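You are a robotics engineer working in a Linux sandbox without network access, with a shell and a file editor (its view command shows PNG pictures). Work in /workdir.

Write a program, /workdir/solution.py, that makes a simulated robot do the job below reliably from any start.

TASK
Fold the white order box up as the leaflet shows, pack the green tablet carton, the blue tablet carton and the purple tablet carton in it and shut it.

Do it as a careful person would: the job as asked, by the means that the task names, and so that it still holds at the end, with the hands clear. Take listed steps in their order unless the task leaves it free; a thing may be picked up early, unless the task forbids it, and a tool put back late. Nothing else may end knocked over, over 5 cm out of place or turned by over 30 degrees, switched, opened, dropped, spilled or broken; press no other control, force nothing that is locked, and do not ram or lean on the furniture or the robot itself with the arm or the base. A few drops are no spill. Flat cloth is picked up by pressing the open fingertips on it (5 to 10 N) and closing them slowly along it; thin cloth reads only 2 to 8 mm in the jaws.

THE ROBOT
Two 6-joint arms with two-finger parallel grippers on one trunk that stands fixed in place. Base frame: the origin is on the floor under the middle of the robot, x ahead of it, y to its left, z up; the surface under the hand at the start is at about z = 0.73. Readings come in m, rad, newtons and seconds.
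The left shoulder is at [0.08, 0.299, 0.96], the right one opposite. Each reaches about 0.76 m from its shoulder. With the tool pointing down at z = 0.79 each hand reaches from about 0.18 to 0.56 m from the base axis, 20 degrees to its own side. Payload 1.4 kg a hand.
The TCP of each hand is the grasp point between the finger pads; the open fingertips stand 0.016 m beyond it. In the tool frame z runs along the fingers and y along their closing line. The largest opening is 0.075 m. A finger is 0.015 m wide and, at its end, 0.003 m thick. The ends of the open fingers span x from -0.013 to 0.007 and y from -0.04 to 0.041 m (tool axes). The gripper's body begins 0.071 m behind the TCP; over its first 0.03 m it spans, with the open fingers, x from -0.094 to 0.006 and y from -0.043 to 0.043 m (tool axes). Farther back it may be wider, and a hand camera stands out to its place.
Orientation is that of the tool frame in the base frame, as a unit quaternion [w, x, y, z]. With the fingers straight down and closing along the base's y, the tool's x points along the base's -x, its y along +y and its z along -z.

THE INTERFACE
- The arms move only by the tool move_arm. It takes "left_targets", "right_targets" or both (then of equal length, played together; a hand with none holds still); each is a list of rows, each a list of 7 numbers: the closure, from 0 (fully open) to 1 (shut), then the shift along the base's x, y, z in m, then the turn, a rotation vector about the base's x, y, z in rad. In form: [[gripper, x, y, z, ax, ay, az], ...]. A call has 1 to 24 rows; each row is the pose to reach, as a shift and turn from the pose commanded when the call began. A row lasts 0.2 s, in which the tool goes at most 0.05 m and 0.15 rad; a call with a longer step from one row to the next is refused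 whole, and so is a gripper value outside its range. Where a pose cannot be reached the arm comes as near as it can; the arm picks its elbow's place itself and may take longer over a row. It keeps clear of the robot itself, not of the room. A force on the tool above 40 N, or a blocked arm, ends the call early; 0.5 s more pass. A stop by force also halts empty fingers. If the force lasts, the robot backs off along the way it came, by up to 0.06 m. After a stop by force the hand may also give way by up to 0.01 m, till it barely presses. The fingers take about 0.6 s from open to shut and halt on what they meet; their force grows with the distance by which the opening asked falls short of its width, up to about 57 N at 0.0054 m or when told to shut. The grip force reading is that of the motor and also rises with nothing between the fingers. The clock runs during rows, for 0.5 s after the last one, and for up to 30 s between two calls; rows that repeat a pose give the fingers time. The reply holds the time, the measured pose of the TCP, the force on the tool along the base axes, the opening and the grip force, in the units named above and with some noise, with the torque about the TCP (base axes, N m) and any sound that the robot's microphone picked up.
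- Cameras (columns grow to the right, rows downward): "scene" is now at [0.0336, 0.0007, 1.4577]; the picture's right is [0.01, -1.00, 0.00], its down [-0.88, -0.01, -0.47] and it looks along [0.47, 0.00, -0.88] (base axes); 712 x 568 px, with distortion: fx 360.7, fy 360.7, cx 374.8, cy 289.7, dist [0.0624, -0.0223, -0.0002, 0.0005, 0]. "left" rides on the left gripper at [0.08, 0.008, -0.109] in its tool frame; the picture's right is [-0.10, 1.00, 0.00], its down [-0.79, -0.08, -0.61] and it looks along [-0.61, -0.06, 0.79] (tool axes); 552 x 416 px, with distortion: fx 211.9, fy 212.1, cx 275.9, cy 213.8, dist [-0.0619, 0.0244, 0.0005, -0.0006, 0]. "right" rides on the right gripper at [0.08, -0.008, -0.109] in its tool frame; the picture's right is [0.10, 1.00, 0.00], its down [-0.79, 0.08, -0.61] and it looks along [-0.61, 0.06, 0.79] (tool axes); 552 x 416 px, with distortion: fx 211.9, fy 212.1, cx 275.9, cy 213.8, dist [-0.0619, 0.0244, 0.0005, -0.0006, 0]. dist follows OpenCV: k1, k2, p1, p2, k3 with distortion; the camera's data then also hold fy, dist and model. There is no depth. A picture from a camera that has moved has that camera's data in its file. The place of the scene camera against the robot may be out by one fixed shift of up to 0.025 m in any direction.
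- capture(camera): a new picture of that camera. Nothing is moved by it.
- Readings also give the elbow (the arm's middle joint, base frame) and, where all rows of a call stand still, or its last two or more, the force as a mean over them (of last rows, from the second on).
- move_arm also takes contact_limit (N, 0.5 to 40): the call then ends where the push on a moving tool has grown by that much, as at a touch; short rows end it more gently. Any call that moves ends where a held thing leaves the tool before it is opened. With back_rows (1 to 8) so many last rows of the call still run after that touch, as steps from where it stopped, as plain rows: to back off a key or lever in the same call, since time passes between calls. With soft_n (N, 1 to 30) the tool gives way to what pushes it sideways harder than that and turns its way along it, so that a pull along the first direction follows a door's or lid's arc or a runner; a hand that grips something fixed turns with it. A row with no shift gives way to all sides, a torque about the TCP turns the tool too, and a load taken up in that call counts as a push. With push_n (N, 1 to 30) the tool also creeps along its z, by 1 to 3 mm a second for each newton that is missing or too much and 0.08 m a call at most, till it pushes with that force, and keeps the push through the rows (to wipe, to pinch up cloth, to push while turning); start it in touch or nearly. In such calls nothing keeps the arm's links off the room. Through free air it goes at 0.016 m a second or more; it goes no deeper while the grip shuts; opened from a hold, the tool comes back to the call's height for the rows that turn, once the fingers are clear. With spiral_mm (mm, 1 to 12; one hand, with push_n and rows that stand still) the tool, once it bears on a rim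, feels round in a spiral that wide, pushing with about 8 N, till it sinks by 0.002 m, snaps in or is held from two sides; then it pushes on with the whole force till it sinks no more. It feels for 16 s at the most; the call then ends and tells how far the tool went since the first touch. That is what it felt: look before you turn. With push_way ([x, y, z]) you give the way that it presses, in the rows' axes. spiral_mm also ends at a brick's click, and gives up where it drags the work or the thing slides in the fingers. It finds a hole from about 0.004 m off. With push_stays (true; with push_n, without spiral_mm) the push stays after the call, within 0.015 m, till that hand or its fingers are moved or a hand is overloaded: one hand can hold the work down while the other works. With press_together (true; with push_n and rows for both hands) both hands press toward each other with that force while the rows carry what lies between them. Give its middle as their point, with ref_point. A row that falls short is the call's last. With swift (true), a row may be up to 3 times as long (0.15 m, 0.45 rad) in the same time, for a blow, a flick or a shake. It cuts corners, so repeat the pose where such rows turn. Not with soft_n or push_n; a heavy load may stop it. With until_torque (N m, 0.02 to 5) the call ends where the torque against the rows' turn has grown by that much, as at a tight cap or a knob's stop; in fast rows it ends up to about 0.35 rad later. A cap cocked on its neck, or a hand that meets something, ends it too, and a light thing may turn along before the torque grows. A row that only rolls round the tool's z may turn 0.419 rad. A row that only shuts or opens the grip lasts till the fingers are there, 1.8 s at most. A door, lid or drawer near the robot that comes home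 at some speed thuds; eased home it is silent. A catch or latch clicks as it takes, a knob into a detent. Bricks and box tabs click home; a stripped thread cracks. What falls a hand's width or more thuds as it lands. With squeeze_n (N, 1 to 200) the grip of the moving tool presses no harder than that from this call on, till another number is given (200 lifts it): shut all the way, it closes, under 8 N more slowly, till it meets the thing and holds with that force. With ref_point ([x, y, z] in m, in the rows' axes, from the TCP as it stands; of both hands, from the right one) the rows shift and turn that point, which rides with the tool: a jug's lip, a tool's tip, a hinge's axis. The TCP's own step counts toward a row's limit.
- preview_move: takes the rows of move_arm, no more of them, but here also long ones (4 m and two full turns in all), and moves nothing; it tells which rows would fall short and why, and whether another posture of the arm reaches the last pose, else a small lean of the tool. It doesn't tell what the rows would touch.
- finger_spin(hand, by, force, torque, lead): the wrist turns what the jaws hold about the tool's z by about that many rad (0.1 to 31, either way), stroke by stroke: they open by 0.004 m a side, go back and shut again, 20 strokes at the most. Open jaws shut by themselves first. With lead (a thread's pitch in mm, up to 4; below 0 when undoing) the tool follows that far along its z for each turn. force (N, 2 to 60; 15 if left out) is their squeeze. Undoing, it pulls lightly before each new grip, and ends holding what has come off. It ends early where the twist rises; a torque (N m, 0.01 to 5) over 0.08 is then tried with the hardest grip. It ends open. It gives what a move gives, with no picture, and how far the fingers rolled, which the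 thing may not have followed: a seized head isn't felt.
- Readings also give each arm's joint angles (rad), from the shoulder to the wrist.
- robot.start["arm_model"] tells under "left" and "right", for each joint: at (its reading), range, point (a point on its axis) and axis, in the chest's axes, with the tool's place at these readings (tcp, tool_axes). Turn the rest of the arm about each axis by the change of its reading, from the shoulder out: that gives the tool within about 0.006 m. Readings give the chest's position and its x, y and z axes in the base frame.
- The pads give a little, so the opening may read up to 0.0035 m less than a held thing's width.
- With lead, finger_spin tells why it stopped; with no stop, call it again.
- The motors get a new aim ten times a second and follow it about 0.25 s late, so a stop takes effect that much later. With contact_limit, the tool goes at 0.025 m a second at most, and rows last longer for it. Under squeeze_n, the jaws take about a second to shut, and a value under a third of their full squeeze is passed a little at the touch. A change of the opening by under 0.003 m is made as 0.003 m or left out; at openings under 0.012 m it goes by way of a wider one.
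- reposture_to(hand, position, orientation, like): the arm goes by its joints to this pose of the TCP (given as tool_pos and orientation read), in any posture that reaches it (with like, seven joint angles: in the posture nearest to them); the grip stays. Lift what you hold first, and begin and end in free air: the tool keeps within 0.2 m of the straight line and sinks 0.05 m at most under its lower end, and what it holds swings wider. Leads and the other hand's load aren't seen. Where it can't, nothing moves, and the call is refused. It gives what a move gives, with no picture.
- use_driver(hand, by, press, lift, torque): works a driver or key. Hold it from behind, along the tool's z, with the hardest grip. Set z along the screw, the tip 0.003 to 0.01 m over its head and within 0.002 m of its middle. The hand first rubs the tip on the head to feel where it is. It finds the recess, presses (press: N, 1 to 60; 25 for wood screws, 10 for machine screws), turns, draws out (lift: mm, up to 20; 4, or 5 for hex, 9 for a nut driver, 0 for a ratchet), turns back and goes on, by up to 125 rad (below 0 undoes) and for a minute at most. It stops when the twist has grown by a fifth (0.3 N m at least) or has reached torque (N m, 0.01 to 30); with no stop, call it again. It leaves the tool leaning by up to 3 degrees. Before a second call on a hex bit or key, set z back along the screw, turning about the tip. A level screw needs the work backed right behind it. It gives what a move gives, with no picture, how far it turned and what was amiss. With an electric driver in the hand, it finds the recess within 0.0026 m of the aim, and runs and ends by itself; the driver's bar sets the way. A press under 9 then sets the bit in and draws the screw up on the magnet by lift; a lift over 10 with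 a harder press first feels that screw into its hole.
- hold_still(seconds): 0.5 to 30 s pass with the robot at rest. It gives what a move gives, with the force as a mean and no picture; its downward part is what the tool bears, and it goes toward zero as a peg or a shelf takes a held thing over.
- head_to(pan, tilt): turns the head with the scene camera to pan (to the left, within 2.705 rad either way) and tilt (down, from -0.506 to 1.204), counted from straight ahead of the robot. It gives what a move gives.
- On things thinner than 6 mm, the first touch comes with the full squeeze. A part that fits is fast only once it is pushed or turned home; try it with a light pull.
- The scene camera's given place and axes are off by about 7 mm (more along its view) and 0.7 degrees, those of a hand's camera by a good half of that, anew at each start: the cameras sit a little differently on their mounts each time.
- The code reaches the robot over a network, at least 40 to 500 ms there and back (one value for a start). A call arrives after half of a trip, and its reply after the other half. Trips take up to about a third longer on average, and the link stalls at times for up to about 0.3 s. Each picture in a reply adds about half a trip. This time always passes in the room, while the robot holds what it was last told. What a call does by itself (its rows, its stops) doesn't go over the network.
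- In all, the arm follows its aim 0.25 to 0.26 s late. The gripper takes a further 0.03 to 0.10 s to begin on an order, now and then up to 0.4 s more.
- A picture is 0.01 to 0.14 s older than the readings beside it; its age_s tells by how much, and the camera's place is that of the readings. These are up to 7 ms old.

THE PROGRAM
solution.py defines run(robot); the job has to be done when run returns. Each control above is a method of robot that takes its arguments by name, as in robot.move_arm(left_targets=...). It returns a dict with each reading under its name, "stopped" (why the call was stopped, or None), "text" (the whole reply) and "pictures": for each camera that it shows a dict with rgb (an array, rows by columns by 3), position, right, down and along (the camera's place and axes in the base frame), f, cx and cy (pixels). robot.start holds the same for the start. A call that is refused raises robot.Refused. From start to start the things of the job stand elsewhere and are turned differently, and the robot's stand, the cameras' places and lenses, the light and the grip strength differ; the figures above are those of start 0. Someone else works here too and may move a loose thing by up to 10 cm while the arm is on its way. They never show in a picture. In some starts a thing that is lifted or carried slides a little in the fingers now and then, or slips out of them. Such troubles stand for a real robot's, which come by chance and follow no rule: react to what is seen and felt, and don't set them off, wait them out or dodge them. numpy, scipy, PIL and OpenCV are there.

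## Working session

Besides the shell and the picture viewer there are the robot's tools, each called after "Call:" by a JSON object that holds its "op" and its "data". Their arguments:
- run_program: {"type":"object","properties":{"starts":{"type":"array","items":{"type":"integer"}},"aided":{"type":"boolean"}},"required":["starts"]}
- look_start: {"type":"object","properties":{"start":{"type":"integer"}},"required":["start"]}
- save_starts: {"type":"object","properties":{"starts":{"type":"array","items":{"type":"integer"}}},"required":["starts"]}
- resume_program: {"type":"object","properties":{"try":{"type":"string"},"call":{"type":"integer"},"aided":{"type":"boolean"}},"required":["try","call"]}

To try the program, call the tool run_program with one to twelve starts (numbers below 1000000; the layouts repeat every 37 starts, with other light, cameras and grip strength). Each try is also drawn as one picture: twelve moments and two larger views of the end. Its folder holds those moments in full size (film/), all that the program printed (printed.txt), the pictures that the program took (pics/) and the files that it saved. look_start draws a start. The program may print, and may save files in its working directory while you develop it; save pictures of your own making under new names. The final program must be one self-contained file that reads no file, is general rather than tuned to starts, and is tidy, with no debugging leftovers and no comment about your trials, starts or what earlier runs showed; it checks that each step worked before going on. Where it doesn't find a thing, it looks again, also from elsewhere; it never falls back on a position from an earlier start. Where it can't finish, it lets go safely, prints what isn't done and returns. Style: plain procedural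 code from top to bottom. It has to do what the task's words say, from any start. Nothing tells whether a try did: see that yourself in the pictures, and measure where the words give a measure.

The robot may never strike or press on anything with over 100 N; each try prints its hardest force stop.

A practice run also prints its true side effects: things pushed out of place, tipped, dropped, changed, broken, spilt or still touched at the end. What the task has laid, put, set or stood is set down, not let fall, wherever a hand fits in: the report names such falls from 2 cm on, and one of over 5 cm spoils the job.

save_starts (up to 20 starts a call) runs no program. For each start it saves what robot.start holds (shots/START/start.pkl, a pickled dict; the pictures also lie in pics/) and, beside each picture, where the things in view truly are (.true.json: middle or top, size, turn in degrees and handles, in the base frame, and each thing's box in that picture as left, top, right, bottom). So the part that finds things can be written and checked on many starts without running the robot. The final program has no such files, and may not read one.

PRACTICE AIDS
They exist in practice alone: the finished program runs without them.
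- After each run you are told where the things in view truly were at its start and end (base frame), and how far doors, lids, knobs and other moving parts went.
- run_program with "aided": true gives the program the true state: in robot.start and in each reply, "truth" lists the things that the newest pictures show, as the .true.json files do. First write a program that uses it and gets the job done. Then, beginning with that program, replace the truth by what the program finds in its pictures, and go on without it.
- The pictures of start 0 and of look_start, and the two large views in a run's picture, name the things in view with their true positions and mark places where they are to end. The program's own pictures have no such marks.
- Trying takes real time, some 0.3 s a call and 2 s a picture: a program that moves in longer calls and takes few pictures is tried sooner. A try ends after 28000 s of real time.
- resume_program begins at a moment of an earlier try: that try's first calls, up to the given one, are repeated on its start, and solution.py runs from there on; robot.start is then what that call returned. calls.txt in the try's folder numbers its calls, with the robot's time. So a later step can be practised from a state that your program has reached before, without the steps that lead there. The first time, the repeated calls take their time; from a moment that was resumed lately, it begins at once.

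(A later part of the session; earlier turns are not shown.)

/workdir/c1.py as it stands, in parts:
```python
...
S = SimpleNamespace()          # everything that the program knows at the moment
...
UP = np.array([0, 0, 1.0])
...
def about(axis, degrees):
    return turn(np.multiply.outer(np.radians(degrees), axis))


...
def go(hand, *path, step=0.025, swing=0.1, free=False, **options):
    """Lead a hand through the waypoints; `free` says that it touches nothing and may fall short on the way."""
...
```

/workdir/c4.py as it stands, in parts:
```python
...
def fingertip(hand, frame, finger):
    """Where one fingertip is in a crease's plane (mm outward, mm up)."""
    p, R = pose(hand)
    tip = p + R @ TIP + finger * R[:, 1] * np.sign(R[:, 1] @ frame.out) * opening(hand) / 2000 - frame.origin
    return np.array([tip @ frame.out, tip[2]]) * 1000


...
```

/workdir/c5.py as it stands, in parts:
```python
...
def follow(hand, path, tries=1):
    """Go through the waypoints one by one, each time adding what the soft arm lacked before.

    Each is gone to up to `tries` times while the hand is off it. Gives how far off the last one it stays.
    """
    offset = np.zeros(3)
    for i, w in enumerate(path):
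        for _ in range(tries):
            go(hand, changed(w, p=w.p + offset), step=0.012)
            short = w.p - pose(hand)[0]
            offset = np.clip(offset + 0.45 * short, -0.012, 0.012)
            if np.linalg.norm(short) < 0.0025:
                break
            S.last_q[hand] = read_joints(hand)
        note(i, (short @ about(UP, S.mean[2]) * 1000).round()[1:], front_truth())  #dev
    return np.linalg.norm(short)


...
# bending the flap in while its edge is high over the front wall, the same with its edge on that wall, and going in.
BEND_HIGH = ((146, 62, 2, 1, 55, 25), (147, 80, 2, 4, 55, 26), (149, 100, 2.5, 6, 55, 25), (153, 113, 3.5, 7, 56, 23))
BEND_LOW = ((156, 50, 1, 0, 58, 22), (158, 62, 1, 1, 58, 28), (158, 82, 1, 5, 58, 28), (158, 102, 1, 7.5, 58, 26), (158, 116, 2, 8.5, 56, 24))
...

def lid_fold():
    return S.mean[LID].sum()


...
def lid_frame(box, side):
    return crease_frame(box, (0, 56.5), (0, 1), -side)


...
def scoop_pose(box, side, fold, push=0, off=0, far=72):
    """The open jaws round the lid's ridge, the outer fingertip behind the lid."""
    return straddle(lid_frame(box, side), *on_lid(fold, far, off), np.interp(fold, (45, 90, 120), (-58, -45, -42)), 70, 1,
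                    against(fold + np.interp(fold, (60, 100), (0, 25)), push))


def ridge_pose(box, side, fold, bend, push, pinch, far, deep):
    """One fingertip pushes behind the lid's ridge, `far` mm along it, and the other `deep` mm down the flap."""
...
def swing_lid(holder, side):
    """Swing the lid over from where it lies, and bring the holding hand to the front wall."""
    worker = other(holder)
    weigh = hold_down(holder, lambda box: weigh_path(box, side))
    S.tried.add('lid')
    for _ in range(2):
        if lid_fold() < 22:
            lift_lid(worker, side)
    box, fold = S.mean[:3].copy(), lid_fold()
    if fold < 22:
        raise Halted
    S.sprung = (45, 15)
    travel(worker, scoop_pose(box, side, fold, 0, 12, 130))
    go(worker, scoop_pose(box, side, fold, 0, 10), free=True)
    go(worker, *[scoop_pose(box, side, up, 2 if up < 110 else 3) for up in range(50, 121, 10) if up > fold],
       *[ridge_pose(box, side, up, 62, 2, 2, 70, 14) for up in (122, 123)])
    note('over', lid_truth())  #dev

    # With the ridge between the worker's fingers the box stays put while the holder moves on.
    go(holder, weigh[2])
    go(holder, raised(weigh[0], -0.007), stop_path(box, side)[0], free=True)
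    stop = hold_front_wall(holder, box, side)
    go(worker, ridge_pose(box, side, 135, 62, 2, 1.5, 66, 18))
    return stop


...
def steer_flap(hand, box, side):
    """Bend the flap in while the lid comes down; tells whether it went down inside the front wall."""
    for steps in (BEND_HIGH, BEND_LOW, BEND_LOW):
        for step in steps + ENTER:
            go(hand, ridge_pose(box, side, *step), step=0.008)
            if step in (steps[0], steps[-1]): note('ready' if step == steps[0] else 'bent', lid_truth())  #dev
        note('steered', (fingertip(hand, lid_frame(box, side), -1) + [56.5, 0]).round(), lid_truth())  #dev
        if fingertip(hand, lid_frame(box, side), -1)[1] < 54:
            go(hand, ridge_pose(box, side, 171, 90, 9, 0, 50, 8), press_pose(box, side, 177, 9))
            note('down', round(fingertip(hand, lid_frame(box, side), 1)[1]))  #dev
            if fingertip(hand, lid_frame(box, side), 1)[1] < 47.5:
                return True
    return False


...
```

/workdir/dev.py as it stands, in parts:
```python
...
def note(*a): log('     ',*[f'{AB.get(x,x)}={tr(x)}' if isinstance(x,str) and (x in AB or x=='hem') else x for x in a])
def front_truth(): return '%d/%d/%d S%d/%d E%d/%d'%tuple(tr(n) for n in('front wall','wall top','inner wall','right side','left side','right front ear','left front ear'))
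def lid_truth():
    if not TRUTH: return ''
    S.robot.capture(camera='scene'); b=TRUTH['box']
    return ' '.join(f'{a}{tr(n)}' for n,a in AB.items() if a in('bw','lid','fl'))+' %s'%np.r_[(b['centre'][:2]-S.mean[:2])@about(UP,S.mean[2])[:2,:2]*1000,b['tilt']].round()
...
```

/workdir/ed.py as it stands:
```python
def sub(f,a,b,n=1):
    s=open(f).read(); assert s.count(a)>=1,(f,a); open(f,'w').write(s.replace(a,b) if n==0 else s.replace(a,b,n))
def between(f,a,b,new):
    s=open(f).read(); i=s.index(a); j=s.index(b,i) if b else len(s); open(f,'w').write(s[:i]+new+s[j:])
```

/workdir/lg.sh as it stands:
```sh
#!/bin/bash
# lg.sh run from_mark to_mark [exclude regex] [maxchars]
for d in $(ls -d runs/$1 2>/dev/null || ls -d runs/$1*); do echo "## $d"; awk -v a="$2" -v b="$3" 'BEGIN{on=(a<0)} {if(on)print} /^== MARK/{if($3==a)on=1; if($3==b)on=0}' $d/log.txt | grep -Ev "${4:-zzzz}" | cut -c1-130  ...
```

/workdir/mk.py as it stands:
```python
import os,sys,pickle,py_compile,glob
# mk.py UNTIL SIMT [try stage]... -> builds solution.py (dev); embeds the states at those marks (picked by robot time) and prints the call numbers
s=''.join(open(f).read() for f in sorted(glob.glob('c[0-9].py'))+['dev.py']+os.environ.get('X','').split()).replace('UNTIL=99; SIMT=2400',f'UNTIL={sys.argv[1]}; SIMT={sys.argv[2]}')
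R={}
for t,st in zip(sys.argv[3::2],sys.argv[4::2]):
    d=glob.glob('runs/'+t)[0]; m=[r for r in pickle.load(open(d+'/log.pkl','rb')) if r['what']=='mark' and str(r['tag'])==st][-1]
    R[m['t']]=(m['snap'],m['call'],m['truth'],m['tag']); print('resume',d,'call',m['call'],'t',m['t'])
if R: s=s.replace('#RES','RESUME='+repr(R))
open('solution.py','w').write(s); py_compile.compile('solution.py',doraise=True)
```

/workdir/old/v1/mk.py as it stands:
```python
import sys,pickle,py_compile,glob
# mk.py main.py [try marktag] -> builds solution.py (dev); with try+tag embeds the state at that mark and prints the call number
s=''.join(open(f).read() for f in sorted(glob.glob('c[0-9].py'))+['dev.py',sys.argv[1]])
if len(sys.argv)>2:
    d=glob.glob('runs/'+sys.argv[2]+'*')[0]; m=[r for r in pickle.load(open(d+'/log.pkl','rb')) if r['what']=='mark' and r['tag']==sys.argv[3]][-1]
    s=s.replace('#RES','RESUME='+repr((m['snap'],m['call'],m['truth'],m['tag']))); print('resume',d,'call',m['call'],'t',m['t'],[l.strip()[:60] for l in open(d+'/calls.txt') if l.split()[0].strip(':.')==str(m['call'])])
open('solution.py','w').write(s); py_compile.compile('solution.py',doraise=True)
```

```bash
cd /workdir
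python3 - <<'E'
from ed import *
between('c5.py',"BEND_HIGH =","def lid_fold",'''BEND_HIGH = ((146, 60, 2, 0.5, 55, 24), (147, 75, 2, 2, 55, 25), (148, 88, 2, 3, 55, 25), (150, 99, 2.5, 3.5, 55, 24), (153, 108, 3, 4, 56, 23))
BEND_LOW = ((156, 50, 1, 0, 58, 22), (157, 66, 1, 1, 58, 27), (157, 82, 1, 3, 58, 27), (157, 98, 1.5, 4, 58, 26), (157, 112, 2, 5, 56, 24))
ENTER = ((158, 110, 4, 4.5, 56, 22), (163, 110, 5, 4.5, 56, 19), (168, 106, 6, 4, 56, 16))


''')
sub('c5.py',"""    go(worker, *[scoop_pose(box, side, up, 2 if up < 110 else 3) for up in range(50, 121, 10) if up > fold],
       *[ridge_pose(box, side, up, 62, 2, 2, 70, 14) for up in (122, 123)])
""","""    go(worker, *[scoop_pose(box, side, up, 2) for up in range(50, 101, 10) if up > fold])
    follow(worker, [scoop_pose(box, side, 112, 3), scoop_pose(box, side, 120, 3), ridge_pose(box, side, 122, 58, 2.5, 1, 70, 14)], 3)
""")
sub('c5.py',"    go(worker, ridge_pose(box, side, 135, 62, 2, 1.5, 66, 18))","    go(worker, ridge_pose(box, side, 135, 58, 2.5, 0.5, 66, 16))")
between('c5.py',"    for steps in (BEND_HIGH","            go(hand, ridge_pose(box, side, 171",'''    for steps in (BEND_HIGH, BEND_LOW, BEND_HIGH):
        short = follow(hand, [ridge_pose(box, side, *step) for step in steps + ENTER], 3)
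        note('steered', round(short * 1000), (fingertip(hand, lid_frame(box, side), -1) + [56.5, 0]).round(), lid_truth())  #dev
        if short < 0.007:
''')
sub('c5.py',"        note(i, (short @ about(UP, S.mean[2]) * 1000).round()[1:], front_truth())  #dev\n","        note(i, (short @ about(UP, S.mean[2]) * 1000).round()[1:], (lid_truth() if i in (0, 4) else '') if S.packed else front_truth())  #dev\n")
E
python3 mk.py 8 420 069_start27 7 069_start34 7 069_start32 7 069_start29 7 069_start28 7 069_start35 7 069_start30 7 069_start36 7 068_start10 7 068_start25 7; OPEN=1 python3 mock.py 058_start39 -1 MOCK,Error,RANGE,tight,steered | cut -c1-300
```

```text
resume runs/069_start27 call 666 t 1124.8
resume runs/069_start34 call 816 t 1418.4
resume runs/069_start32 call 704 t 1187.9
resume runs/069_start29 call 725 t 1135.6
resume runs/069_start28 call 693 t 1120.7
resume runs/069_start35 call 608 t 985.3
resume runs/069_start30 call 684 t 1377.6
resume runs/069_start36 call 664 t 1440.2
resume runs/068_start10 call 696 t 1099.5
resume runs/068_start25 call 714 t 1108.3
058_start39 ok 0 warn 10 legs 425 calls 953 s cpu 13
steered 0 [-41. 48.]|steered 0 [-41. 48.]
```

```bash
cd /workdir && ls -la solution.py
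```

```text
-rw-r--r-- 1 agent agent 4674387 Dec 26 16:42 solution.py
```

Call:
{"op": "resume_program", "data": {"try": "runs/069_start35", "call": 608, "aided": true}}

```text
start 35: the program ran to its end; ended at 1099 s after 78 calls; force stops 0; side effects: none; picture: runs/070_start35/film.png
truly, at the start (base frame, m): white order box middle [0.411, -0.022, 0.731], turned -125.0 degrees; green tablet carton middle [0.511, 0.238, 0.738], turned -92.0 degrees; white order box inside top [0.412, -0.023, 0.733], turned -125.0 degrees; blue tablet carton middle [0.604, 0.255, 0.738], turned 15.0 degrees; purple tablet carton middle [0.362, -0.245, 0.738], turned 145.0 degrees; white order box right front ear middle [0.285, -0.065, 0.731], turned to -0.0 degrees (shut 90.0, open 0.0); white order box right side middle [0.35, -0.11, 0.731], turned to 0.0 degrees (shut 90.0, open 0.0); white order box front wall middle [0.347, 0.022, 0.731], turned to -0.0 degrees (shut 90.0, open 0.0); white order box wall top middle [0.328, 0.035, 0.731], turned to -0.0 degrees (shut 90.0, open 0.0); white order box right back ear middle [0.413, -0.153, 0.731], turned to 0.0 degrees (shut 90.0, open 0.0); white order box inner wall middle [0.308, 0.049, 0.731], turned to 0.0 degrees (shut 90.0, open 0.0); white order box back wall middle [0.475, -0.066, 0.731], turned to -0.0 degrees (shut 90.0, open 0.0); white order box right lid wing middle [0.481, -0.188, 0.731], turned to 0.0 degrees (shut 90.0, open 0.0); white order box left front ear middle [0.407, 0.111, 0.731], turned to -0.0 degrees (shut 90.0, open 0.0); white order box left side middle [0.472, 0.066, 0.731], turned to 0.0 degrees (shut 90.0, open 0.0); white order box lid middle [0.534, -0.107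, 0.731], turned to -0.0 degrees (shut 90.0, open 0.0)
truly, at the end (base frame, m): white order box middle [0.373, 0.067, 0.731], turned -4.0 degrees; green tablet carton middle [0.373, 0.07, 0.741], turned -94.0 degrees; white order box inside top [0.374, 0.069, 0.733], turned -4.0 degrees; blue tablet carton middle [0.325, 0.078, 0.741], turned -94.0 degrees; purple tablet carton middle [0.422, 0.075, 0.741], turned 86.0 degrees; grooved post middle [0.443, -0.486, 0.794], turned -90.0 degrees; grooved post middle [0.443, -0.43, 0.794], turned -90.0 degrees; grooved post middle [0.443, -0.374, 0.794], turned -90.0 degrees; peg board middle [0.443, -0.43, 0.744], turned -90.0 degrees
truly, parts that move: white order box right front ear turns from 90 (shut) to 0 (open) degrees: -0 at the start, -27.9 to 160 on the way, 89.5 at the end; white order box right side turns from 90 (shut) to 0 (open) degrees: 0 at the start, 0 to 146.4 on the way, 89.7 at the end; white order box front wall turns from 90 (shut) to 0 (open) degrees: -0 at the start, -0.3 to 90.6 on the way, 89.3 at the end; white order box wall top turns from 90 (shut) to 0 (open) degrees: -0 at the start, -0.3 to 100.8 on the way, 88.2 at the end; white order box right back ear turns from 90 (shut) to 0 (open) degrees: 0 at the start, -27.9 to 172 on the way, 87.8 at the end; white order box inner wall turns from 90 (shut) to 0 (open) degrees: 0 at the start, -2.2 to 110 on the way, 91.8 at the end; white order box back wall turns from 90 (shut) to 0 (open) degrees: -0 at the start, -0.3 to 90.7 on the way, 86.9 at the end; white order box right lid wing turns from 90 (shut) to 0 (open) degrees: 0 at the start, 0 to 164.6 on the way, 89.8 at the end
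```

Call:
{"op": "resume_program", "data": {"try": "runs/069_start34", "call": 816, "aided": true}}

```text
start 34: the program ran to its end; ended at 1574 s after 87 calls; force stops 0; side effects: none; picture: runs/071_start34/film.png
truly, at the start (base frame, m): white order box middle [0.423, -0.096, 0.731], turned -119.0 degrees; green tablet carton middle [0.587, 0.169, 0.738], turned -47.0 degrees; white order box inside top [0.425, -0.097, 0.733], turned -119.0 degrees; blue tablet carton middle [0.454, 0.157, 0.738], turned -174.0 degrees; purple tablet carton middle [0.428, -0.33, 0.738], turned -70.0 degrees; white order box right side middle [0.371, -0.19, 0.731], turned to 0.0 degrees (shut 90.0, open 0.0); white order box right back ear middle [0.439, -0.227, 0.731], turned to 0.0 degrees (shut 90.0, open 0.0); white order box right front ear middle [0.302, -0.152, 0.731], turned to -0.0 degrees (shut 90.0, open 0.0); white order box right lid wing middle [0.509, -0.254, 0.731], turned to 0.0 degrees (shut 90.0, open 0.0); white order box back wall middle [0.491, -0.134, 0.731], turned to -0.0 degrees (shut 90.0, open 0.0); white order box lid middle [0.554, -0.168, 0.731], turned to -0.0 degrees (shut 90.0, open 0.0); white order box front wall middle [0.355, -0.059, 0.731], turned to -0.0 degrees (shut 90.0, open 0.0); white order box wall top middle [0.334, -0.048, 0.731], turned to -0.0 degrees (shut 90.0, open 0.0); white order box inner wall middle [0.314, -0.036, 0.731], turned to 0.0 degrees (shut 90.0, open 0.0); grooved post middle [0.443, -0.474, 0.794], turned -90.0 degrees; white order box lid flap middle [0.613, -0.201, 0.731], turned to 0.0 degrees (shut 90.0, open 0.0)
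truly, at the end (base frame, m): white order box middle [0.392, 0.069, 0.731], turned 2.0 degrees; green tablet carton middle [0.39, 0.078, 0.741], turned -88.0 degrees; white order box inside top [0.392, 0.071, 0.733], turned 2.0 degrees; blue tablet carton middle [0.44, 0.076, 0.741], turned 92.0 degrees; purple tablet carton middle [0.342, 0.069, 0.741], turned 93.0 degrees; grooved post middle [0.443, -0.53, 0.794], turned -90.0 degrees; grooved post middle [0.443, -0.474, 0.794], turned -90.0 degrees; grooved post middle [0.443, -0.586, 0.794], turned -90.0 degrees; peg board middle [0.443, -0.53, 0.744], turned -90.0 degrees
truly, parts that move: white order box right side turns from 90 (shut) to 0 (open) degrees: 0 at the start, 0 to 139.4 on the way, 89.9 at the end; white order box right back ear turns from 90 (shut) to 0 (open) degrees: 0 at the start, -11.1 to 172 on the way, 88.6 at the end; white order box right front ear turns from 90 (shut) to 0 (open) degrees: -0 at the start, -11.2 to 172 on the way, 89.5 at the end; white order box right lid wing turns from 90 (shut) to 0 (open) degrees: 0 at the start, 0 to 172 on the way, 96 at the end; white order box back wall turns from 90 (shut) to 0 (open) degrees: -0 at the start, -0.5 to 90.7 on the way, 86.9 at the end; white order box lid turns from 90 (shut) to 0 (open) degrees: -0 at the start, -1.3 to 94.7 on the way, 93.5 at the end; white order box front wall turns from 90 (shut) to 0 (open) degrees: -0 at the start, -0.3 to 90.8 on the way, 89.3 at the end; white order box wall top turns from 90 (shut) to 0 (open) degrees: -0 at the start, -0 to 98.3 on the way, 88.7 at the end
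```

```bash
cd /workdir; ls -d runs/07*; for d in runs/07*; do ./lg.sh ${d#runs/} -1 9 "look|plan|way|grip" 1500; done
```

```text
runs/070_start35
runs/071_start34
## runs/070_start35
leg right front wall -1 [0.37 0.07 -4.13]|0 [-1 1] bw91 lid14 fl54 [0 -1 0]|1 [-1 1]|2 [4 -3]|over bw91 lid28 fl58 [0 -1 0]|stop 0 42|0 [3 -0] bw91 lid55 fl62 [0 -1 0]|1 [-2 3]|2 [1 -1]|3 [0 -1]|4 [2 -0] bw83 lid71 fl104 [0 -1 0]|5 [2 0]|6 [0 -2]|7 [0 -2]|steered 2 [-41 51] bw85 lid81 fl112 [0 0 0]|down 43|pressed bw89 lid94 fl84 [0 0 0]|bands 0|== MARK 8 call 686 t 1098 [0.37 0.07 -5 ] Rs90 Ls90 Rfe90 Lfe90 Rbe88 Lbe89 fw89 wt88 iw92 bw87 lid94 Rw90 Lw90 fl85|END 1098.5 Rs90 Ls90 Rfe90 Lfe90 Rbe88 Lbe89 fw89 wt88 iw92 bw87 lid94 Rw90 Lw90 fl85|
## runs/071_start34
leg left front wall -1 [0.37 0.06 -358.37]|0 [-1 4] bw91 lid16 fl63 [10 1 0]|1 [1 1]|2 [2 -1]|over bw91 lid30 fl63 [10 1 0]|stop 2 40|0 [2 0] bw91 lid55 fl67 [9 -1 0]|1 [-2 4]|2 [-2 -0]|3 [-1 -1]|4 [-2 -2] bw82 lid67 fl113 [9 -1 0]|5 [0 -1]|6 [0 -1]|7 [1 1]|steered 2 [-42 46] bw86 lid82 fl112 [9 0 0]|down 42|pressed bw91 lid93 fl86 [8 -1 0]|bands 0|== MARK 8 call 903 t 1574 [0.38 0.07 -358.27] Rs90 Ls90 Rfe90 Lfe90 Rbe89 Lbe89 fw89 wt89 iw91 bw87 lid94 Rw96 Lw90 fl85|END 1573.9 Rs90 Ls90 Rfe90 Lfe90 Rbe89 Lbe89 fw89 wt89 iw91 bw87 lid94 Rw96 Lw90 fl85|
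```

```bash
cd /workdir && cat > xa.py <<'E'
_follow=follow; SAB=[0]
def follow(hand,path,tries=1):
    if len(path)==8 and S.packed:
        SAB[0]+=1; box=S.mean[:3].copy(); side=1 if hand=='right' else -1
        if SAB[0]==1:
            _follow(hand,[ridge_pose(box,side,f,48,3,0,55,12) for f in (146,152,158,162)],2); return 1
        if S.robot.start['t']>1300 and SAB[0]<4: return 1
    return _follow(hand,path,tries)
E
X=xa.py python3 mk.py 8 420 069_start34 7 069_start35 7
```

```text
resume runs/069_start34 call 816 t 1418.4
resume runs/069_start35 call 608 t 985.3
```

Call:
{"op": "resume_program", "data": {"try": "runs/069_start35", "call": 608, "aided": true}}

```text
start 35: the program ran to its end; ended at 1122 s after 109 calls; force stops 0; side effects: none; picture: runs/072_start35/film.png
truly, at the start (base frame, m): white order box middle [0.411, -0.022, 0.731], turned -125.0 degrees; green tablet carton middle [0.511, 0.238, 0.738], turned -92.0 degrees; white order box inside top [0.412, -0.023, 0.733], turned -125.0 degrees; blue tablet carton middle [0.604, 0.255, 0.738], turned 15.0 degrees; purple tablet carton middle [0.362, -0.245, 0.738], turned 145.0 degrees; white order box right front ear middle [0.285, -0.065, 0.731], turned to -0.0 degrees (shut 90.0, open 0.0); white order box right side middle [0.35, -0.11, 0.731], turned to 0.0 degrees (shut 90.0, open 0.0); white order box front wall middle [0.347, 0.022, 0.731], turned to -0.0 degrees (shut 90.0, open 0.0); white order box wall top middle [0.328, 0.035, 0.731], turned to -0.0 degrees (shut 90.0, open 0.0); white order box right back ear middle [0.413, -0.153, 0.731], turned to 0.0 degrees (shut 90.0, open 0.0); white order box inner wall middle [0.308, 0.049, 0.731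], turned to 0.0 degrees (shut 90.0, open 0.0); white order box back wall middle [0.475, -0.066, 0.731], turned to -0.0 degrees (shut 90.0, open 0.0); white order box right lid wing middle [0.481, -0.188, 0.731], turned to 0.0 degrees (shut 90.0, open 0.0); white order box left front ear middle [0.407, 0.111, 0.731], turned to -0.0 degrees (shut 90.0, open 0.0); white order box left side middle [0.472, 0.066, 0.731], turned to 0.0 degrees (shut 90.0, open 0.0); white order box lid middle [0.534, -0.107, 0.731], turned to -0.0 degrees (shut 90.0, open 0.0)
truly, at the end (base frame, m): white order box middle [0.372, 0.063, 0.731], turned -4.0 degrees; green tablet carton middle [0.372, 0.067, 0.741], turned -93.0 degrees; white order box inside top [0.373, 0.065, 0.733], turned -4.0 degrees; blue tablet carton middle [0.324, 0.074, 0.741], turned -94.0 degrees; purple tablet carton middle [0.421, 0.072, 0.741], turned 86.0 degrees; grooved post middle [0.443, -0.486, 0.794], turned -90.0 degrees; grooved post middle [0.443, -0.43, 0.794], turned -90.0 degrees; grooved post middle [0.443, -0.374, 0.794], turned -90.0 degrees; peg board middle [0.443, -0.43, 0.744], turned -90.0 degrees
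truly, parts that move: white order box right front ear turns from 90 (shut) to 0 (open) degrees: -0 at the start, -0 to 89.5 on the way, 89.5 at the end; white order box right side turns from 90 (shut) to 0 (open) degrees: 0 at the start, 0 to 89.8 on the way, 89.8 at the end; white order box front wall turns from 90 (shut) to 0 (open) degrees: -0 at the start, -0 to 90.6 on the way, 89.3 at the end; white order box wall top turns from 90 (shut) to 0 (open) degrees: -0 at the start, -0 to 92.8 on the way, 92 at the end; white order box right back ear turns from 90 (shut) to 0 (open) degrees: 0 at the start, 0 to 87.8 on the way, 87.7 at the end; white order box inner wall turns from 90 (shut) to 0 (open) degrees: 0 at the start, 0 to 100.2 on the way, 87.7 at the end; white order box back wall turns from 90 (shut) to 0 (open) degrees: -0 at the start, -0 to 90.7 on the way, 86.9 at the end; white order box right lid wing turns from 90 (shut) to 0 (open) degrees: 0 at the start, 0 to 93.2 on the way, 90.9 at the end
```

Call:
{"op": "resume_program", "data": {"try": "runs/069_start34", "call": 816, "aided": true}}

```text
start 34: the program ran to its end; ended at 1632 s after 120 calls; force stops 0; side effects: none; picture: runs/073_start34/film.png
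truly, at the start (base frame, m): white order box middle [0.423, -0.096, 0.731], turned -119.0 degrees; green tablet carton middle [0.587, 0.169, 0.738], turned -47.0 degrees; white order box inside top [0.425, -0.097, 0.733], turned -119.0 degrees; blue tablet carton middle [0.454, 0.157, 0.738], turned -174.0 degrees; purple tablet carton middle [0.428, -0.33, 0.738], turned -70.0 degrees; white order box right side middle [0.371, -0.19, 0.731], turned to 0.0 degrees (shut 90.0, open 0.0); white order box right back ear middle [0.439, -0.227, 0.731], turned to 0.0 degrees (shut 90.0, open 0.0); white order box right front ear middle [0.302, -0.152, 0.731], turned to -0.0 degrees (shut 90.0, open 0.0); white order box right lid wing middle [0.509, -0.254, 0.731], turned to 0.0 degrees (shut 90.0, open 0.0); white order box back wall middle [0.491, -0.134, 0.731], turned to -0.0 degrees (shut 90.0, open 0.0); white order box lid middle [0.554, -0.168, 0.731], turned to -0.0 degrees (shut 90.0, open 0.0); white order box front wall middle [0.355, -0.059, 0.731], turned to -0.0 degrees (shut 90.0, open 0.0); white order box wall top middle [0.334, -0.048, 0.731], turned to -0.0 degrees (shut 90.0, open 0.0); white order box inner wall middle [0.314, -0.036, 0.731], turned to 0.0 degrees (shut 90.0, open 0.0); grooved post middle [0.443, -0.474, 0.794], turned -90.0 degrees; white order box lid flap middle [0.613, -0.201, 0.731], turned to 0.0 degrees (shut 90.0, open 0.0)
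truly, at the end (base frame, m): white order box middle [0.434, 0.0, 0.731], turned -4.0 degrees; green tablet carton middle [0.428, 0.005, 0.741], turned -93.0 degrees; white order box inside top [0.434, 0.002, 0.733], turned -4.0 degrees; blue tablet carton middle [0.472, -0.008, 0.741], turned 90.0 degrees; purple tablet carton middle [0.374, 0.003, 0.741], turned 87.0 degrees; grooved post middle [0.443, -0.53, 0.794], turned -90.0 degrees; grooved post middle [0.443, -0.474, 0.794], turned -90.0 degrees; grooved post middle [0.443, -0.586, 0.794], turned -90.0 degrees; peg board middle [0.443, -0.53, 0.744], turned -90.0 degrees
truly, parts that move: white order box right side turns from 90 (shut) to 0 (open) degrees: 0 at the start, 0 to 90 on the way, 89.9 at the end; white order box right back ear turns from 90 (shut) to 0 (open) degrees: 0 at the start, 0 to 91.2 on the way, 89.3 at the end; white order box right front ear turns from 90 (shut) to 0 (open) degrees: -0 at the start, -0 to -0 on the way, -0 at the end; white order box right lid wing turns from 90 (shut) to 0 (open) degrees: 0 at the start, 0 to 98.1 on the way, 95.6 at the end; white order box back wall turns from 90 (shut) to 0 (open) degrees: -0 at the start, -0.5 to 90.7 on the way, 87.2 at the end; white order box lid turns from 90 (shut) to 0 (open) degrees: -0 at the start, -1.2 to 96.6 on the way, 96.4 at the end; white order box front wall turns from 90 (shut) to 0 (open) degrees: -0 at the start, -0 to 90.7 on the way, 89.2 at the end; white order box wall top turns from 90 (shut) to 0 (open) degrees: -0 at the start, -0 to 92.8 on the way, 91.3 at the end
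```

```bash
cd /workdir; for d in runs/07[23]*; do ./lg.sh ${d#runs/} -1 9 "plan|way|grip" 2000; done
```

```text
## runs/072_start35
leg right front wall -1 [0.37 0.07 -4.13]|L 611 r q85 [-1 -1 -0]|L 619 r q78 [-3 -1 -1]|L 622 r q66 [-2 -1 -0]|L 628 l q82 [0 0 -1]|L 637 l q76 [1 0 -1] bw32/34 Lw100/90|0 [-1 1] bw91 lid14 fl54 [0 0 0]|1 [-2 1]|2 [3 -4]|over bw91 lid29 fl57 [0 0 0]|stop 0 42|0 [4 -3] bw91 lid52 fl55 [0 0 0]|1 [2 0]|2 [0 -0]|3 [-1 -3]|steered 1000 [-52 74] bw84 lid75 fl53 [0 0 0]|0 [1 -1] bw86 lid70 fl53 [0 0 0]|1 [1 1]|2 [1 1]|3 [2 1]|4 [1 1] bw84 lid75 fl116 [0 0 0]|5 [0 0]|6 [-1 -2]|7 [0 -2]|steered 2 [-41 50] bw85 lid79 fl115 [0 0 0]|down 51|0 [0 1] bw86 lid84 fl91 [-1 1 0]|1 [-1 -0]|2 [0 -2]|3 [2 0]|4 [0 -2] bw86 lid83 fl91 [0 1 0]|5 [0 2]|6 [-2 -1]|7 [-2 2]|steered 3 [-39 45] bw87 lid94 fl84 [0 1 0]|down 43|pressed bw91 lid93 fl85 [0 0 0]|bands 0|L 717 s q72 [2 4 -1] wt80/92 iw97/88 Lw100/90|== MARK 8 call 717 t 1122 [0.37 0.07 -4.75] Rs90 Ls90 Rfe90 Lfe90 Rbe88 Lbe89 fw89 wt92 iw88 bw87 lid94 Rw91 Lw90 fl85|END 1122.2 Rs90 Ls90 Rfe90 Lfe90 Rbe88 Lbe89 fw89 wt92 iw88 bw87 lid94 Rw91 Lw90 fl85|
## runs/073_start34
leg left front wall -1 [0.37 0.06 -358.37]|L 822 l q61 [-11 -1 -1]|L 832 l q59 [-12 -11 -1]|L 838 r q57 [-12 -7 -1]|L 844 l q79 [-9 -3 -2]|L 853 l q74 [-8 1 -2] bw30/31 Lw100/89|0 [0 1] bw91 lid16 fl63 [8 -1 0]|1 [-1 1]|2 [2 -1]|over bw91 lid29 fl63 [8 -1 0]|stop 2 39|0 [3 -0] bw91 lid53 fl63 [8 -2 0]|1 [1 -1]|2 [1 -1]|3 [1 -4]|steered 1000 [-54 75] bw89 lid67 fl64 [8 -2 0]|steered 1000 [-54 75] bw89 lid68 fl64 [8 -2 0]|steered 1000 [-54 75] bw89 lid68 fl64 [8 -2 0]|bands 336|L 891 s q61 [-8 1 -0] wt85/92 iw98/87 bw51/51 Lw100/89|L 895 r q55 [-10 0 -0] wt85/92 iw98/87 Lw99/89|stop 2 40|hinge bw90 lid43 fl62 [10 -1 0]|0 [3 2] bw86 lid64 fl63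 [10 -1 0]|1 [1 -2]|2 [0 -0]|3 [0 -0]|4 [0 -0] bw83 lid69 fl109 [10 0 0]|5 [0 -1]|6 [1 1]|7 [0 -1]|steered 2 [-40 48] bw85 lid81 fl114 [10 0 0]|down 42|pressed bw87 lid97 fl83 [6 -36 10]|bands 0|L 936 s q68 [-9 2 -1] iw98/88 Lw99/89|== MARK 8 call 936 t 1632 [0.42 0 -365.19] Rs90 Ls90 Rfe90 Lfe90 Rbe89 Lbe89 fw89 wt91 iw88 bw87 lid96 Rw96 Lw89 fl83|END 1631.6 Rs90 Ls90 Rfe90 Lfe90 Rbe89 Lbe89 fw89 wt91 iw88 bw87 lid96 Rw96 Lw89 fl83|
```

```bash
cd /workdir && ls && wc -l c1.py c2.py c3.py c4.py c5.py c6.py dev.py mk.py && cat mk.py
```

```text
__pycache__
an.py
an1.py
an2.py
c1.py
c2.py
c3.py
c4.py
c5.py
c6.py
dev.py
e.py
ed.py
fe.py
geo.py
l2.sh
lg.sh
lib2.py
m1.py
m2.py
m3.py
m4.py
m5.py
m_x.py
mk.py
mock.py
mp.py
old
ops3.py
pics
rg.py
runs
shots
sm.sh
solution.py
start0
t1.py
t10.py
t11.py
t2.py
t3.py
t4.py
t5.py
t6.py
t7.py
t8.py
t9.py
tc.py
tk.py
tl.py
tl2.py
top.py
ts.py
tw.py
vis.py
vt.py
x1.py
x2.py
xa.py
   278 c1.py
   384 c2.py
   149 c3.py
   409 c4.py
   525 c5.py
   294 c6.py
    66 dev.py
     9 mk.py
  2114 total
import os,sys,pickle,py_compile,glob
# mk.py UNTIL SIMT [try stage]... -> builds solution.py (dev); embeds the states at those marks (picked by robot time) and prints the call numbers
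s=''.join(open(f).read() for f in sorted(glob.glob('c[0-9].py'))+['dev.py']+os.environ.get('X','').split()).replace('UNTIL=99; SIMT=2400',f'UNTIL={sys.argv[1]}; SIMT={sys.argv[2]}')
R={}
for t,st in zip(sys.argv[3::2],sys.argv[4::2]):
    d=glob.glob('runs/'+t)[0]; m=[r for r in pickle.load(open(d+'/log.pkl','rb')) if r['what']=='mark' and str(r['tag'])==st][-1]
    R[m['t']]=(m['snap'],m['call'],m['truth'],m['tag']); print('resume',d,'call',m['call'],'t',m['t'])
if R: s=s.replace('#RES','RESUME='+repr(R))
open('solution.py','w').write(s); py_compile.compile('solution.py',doraise=True)
```

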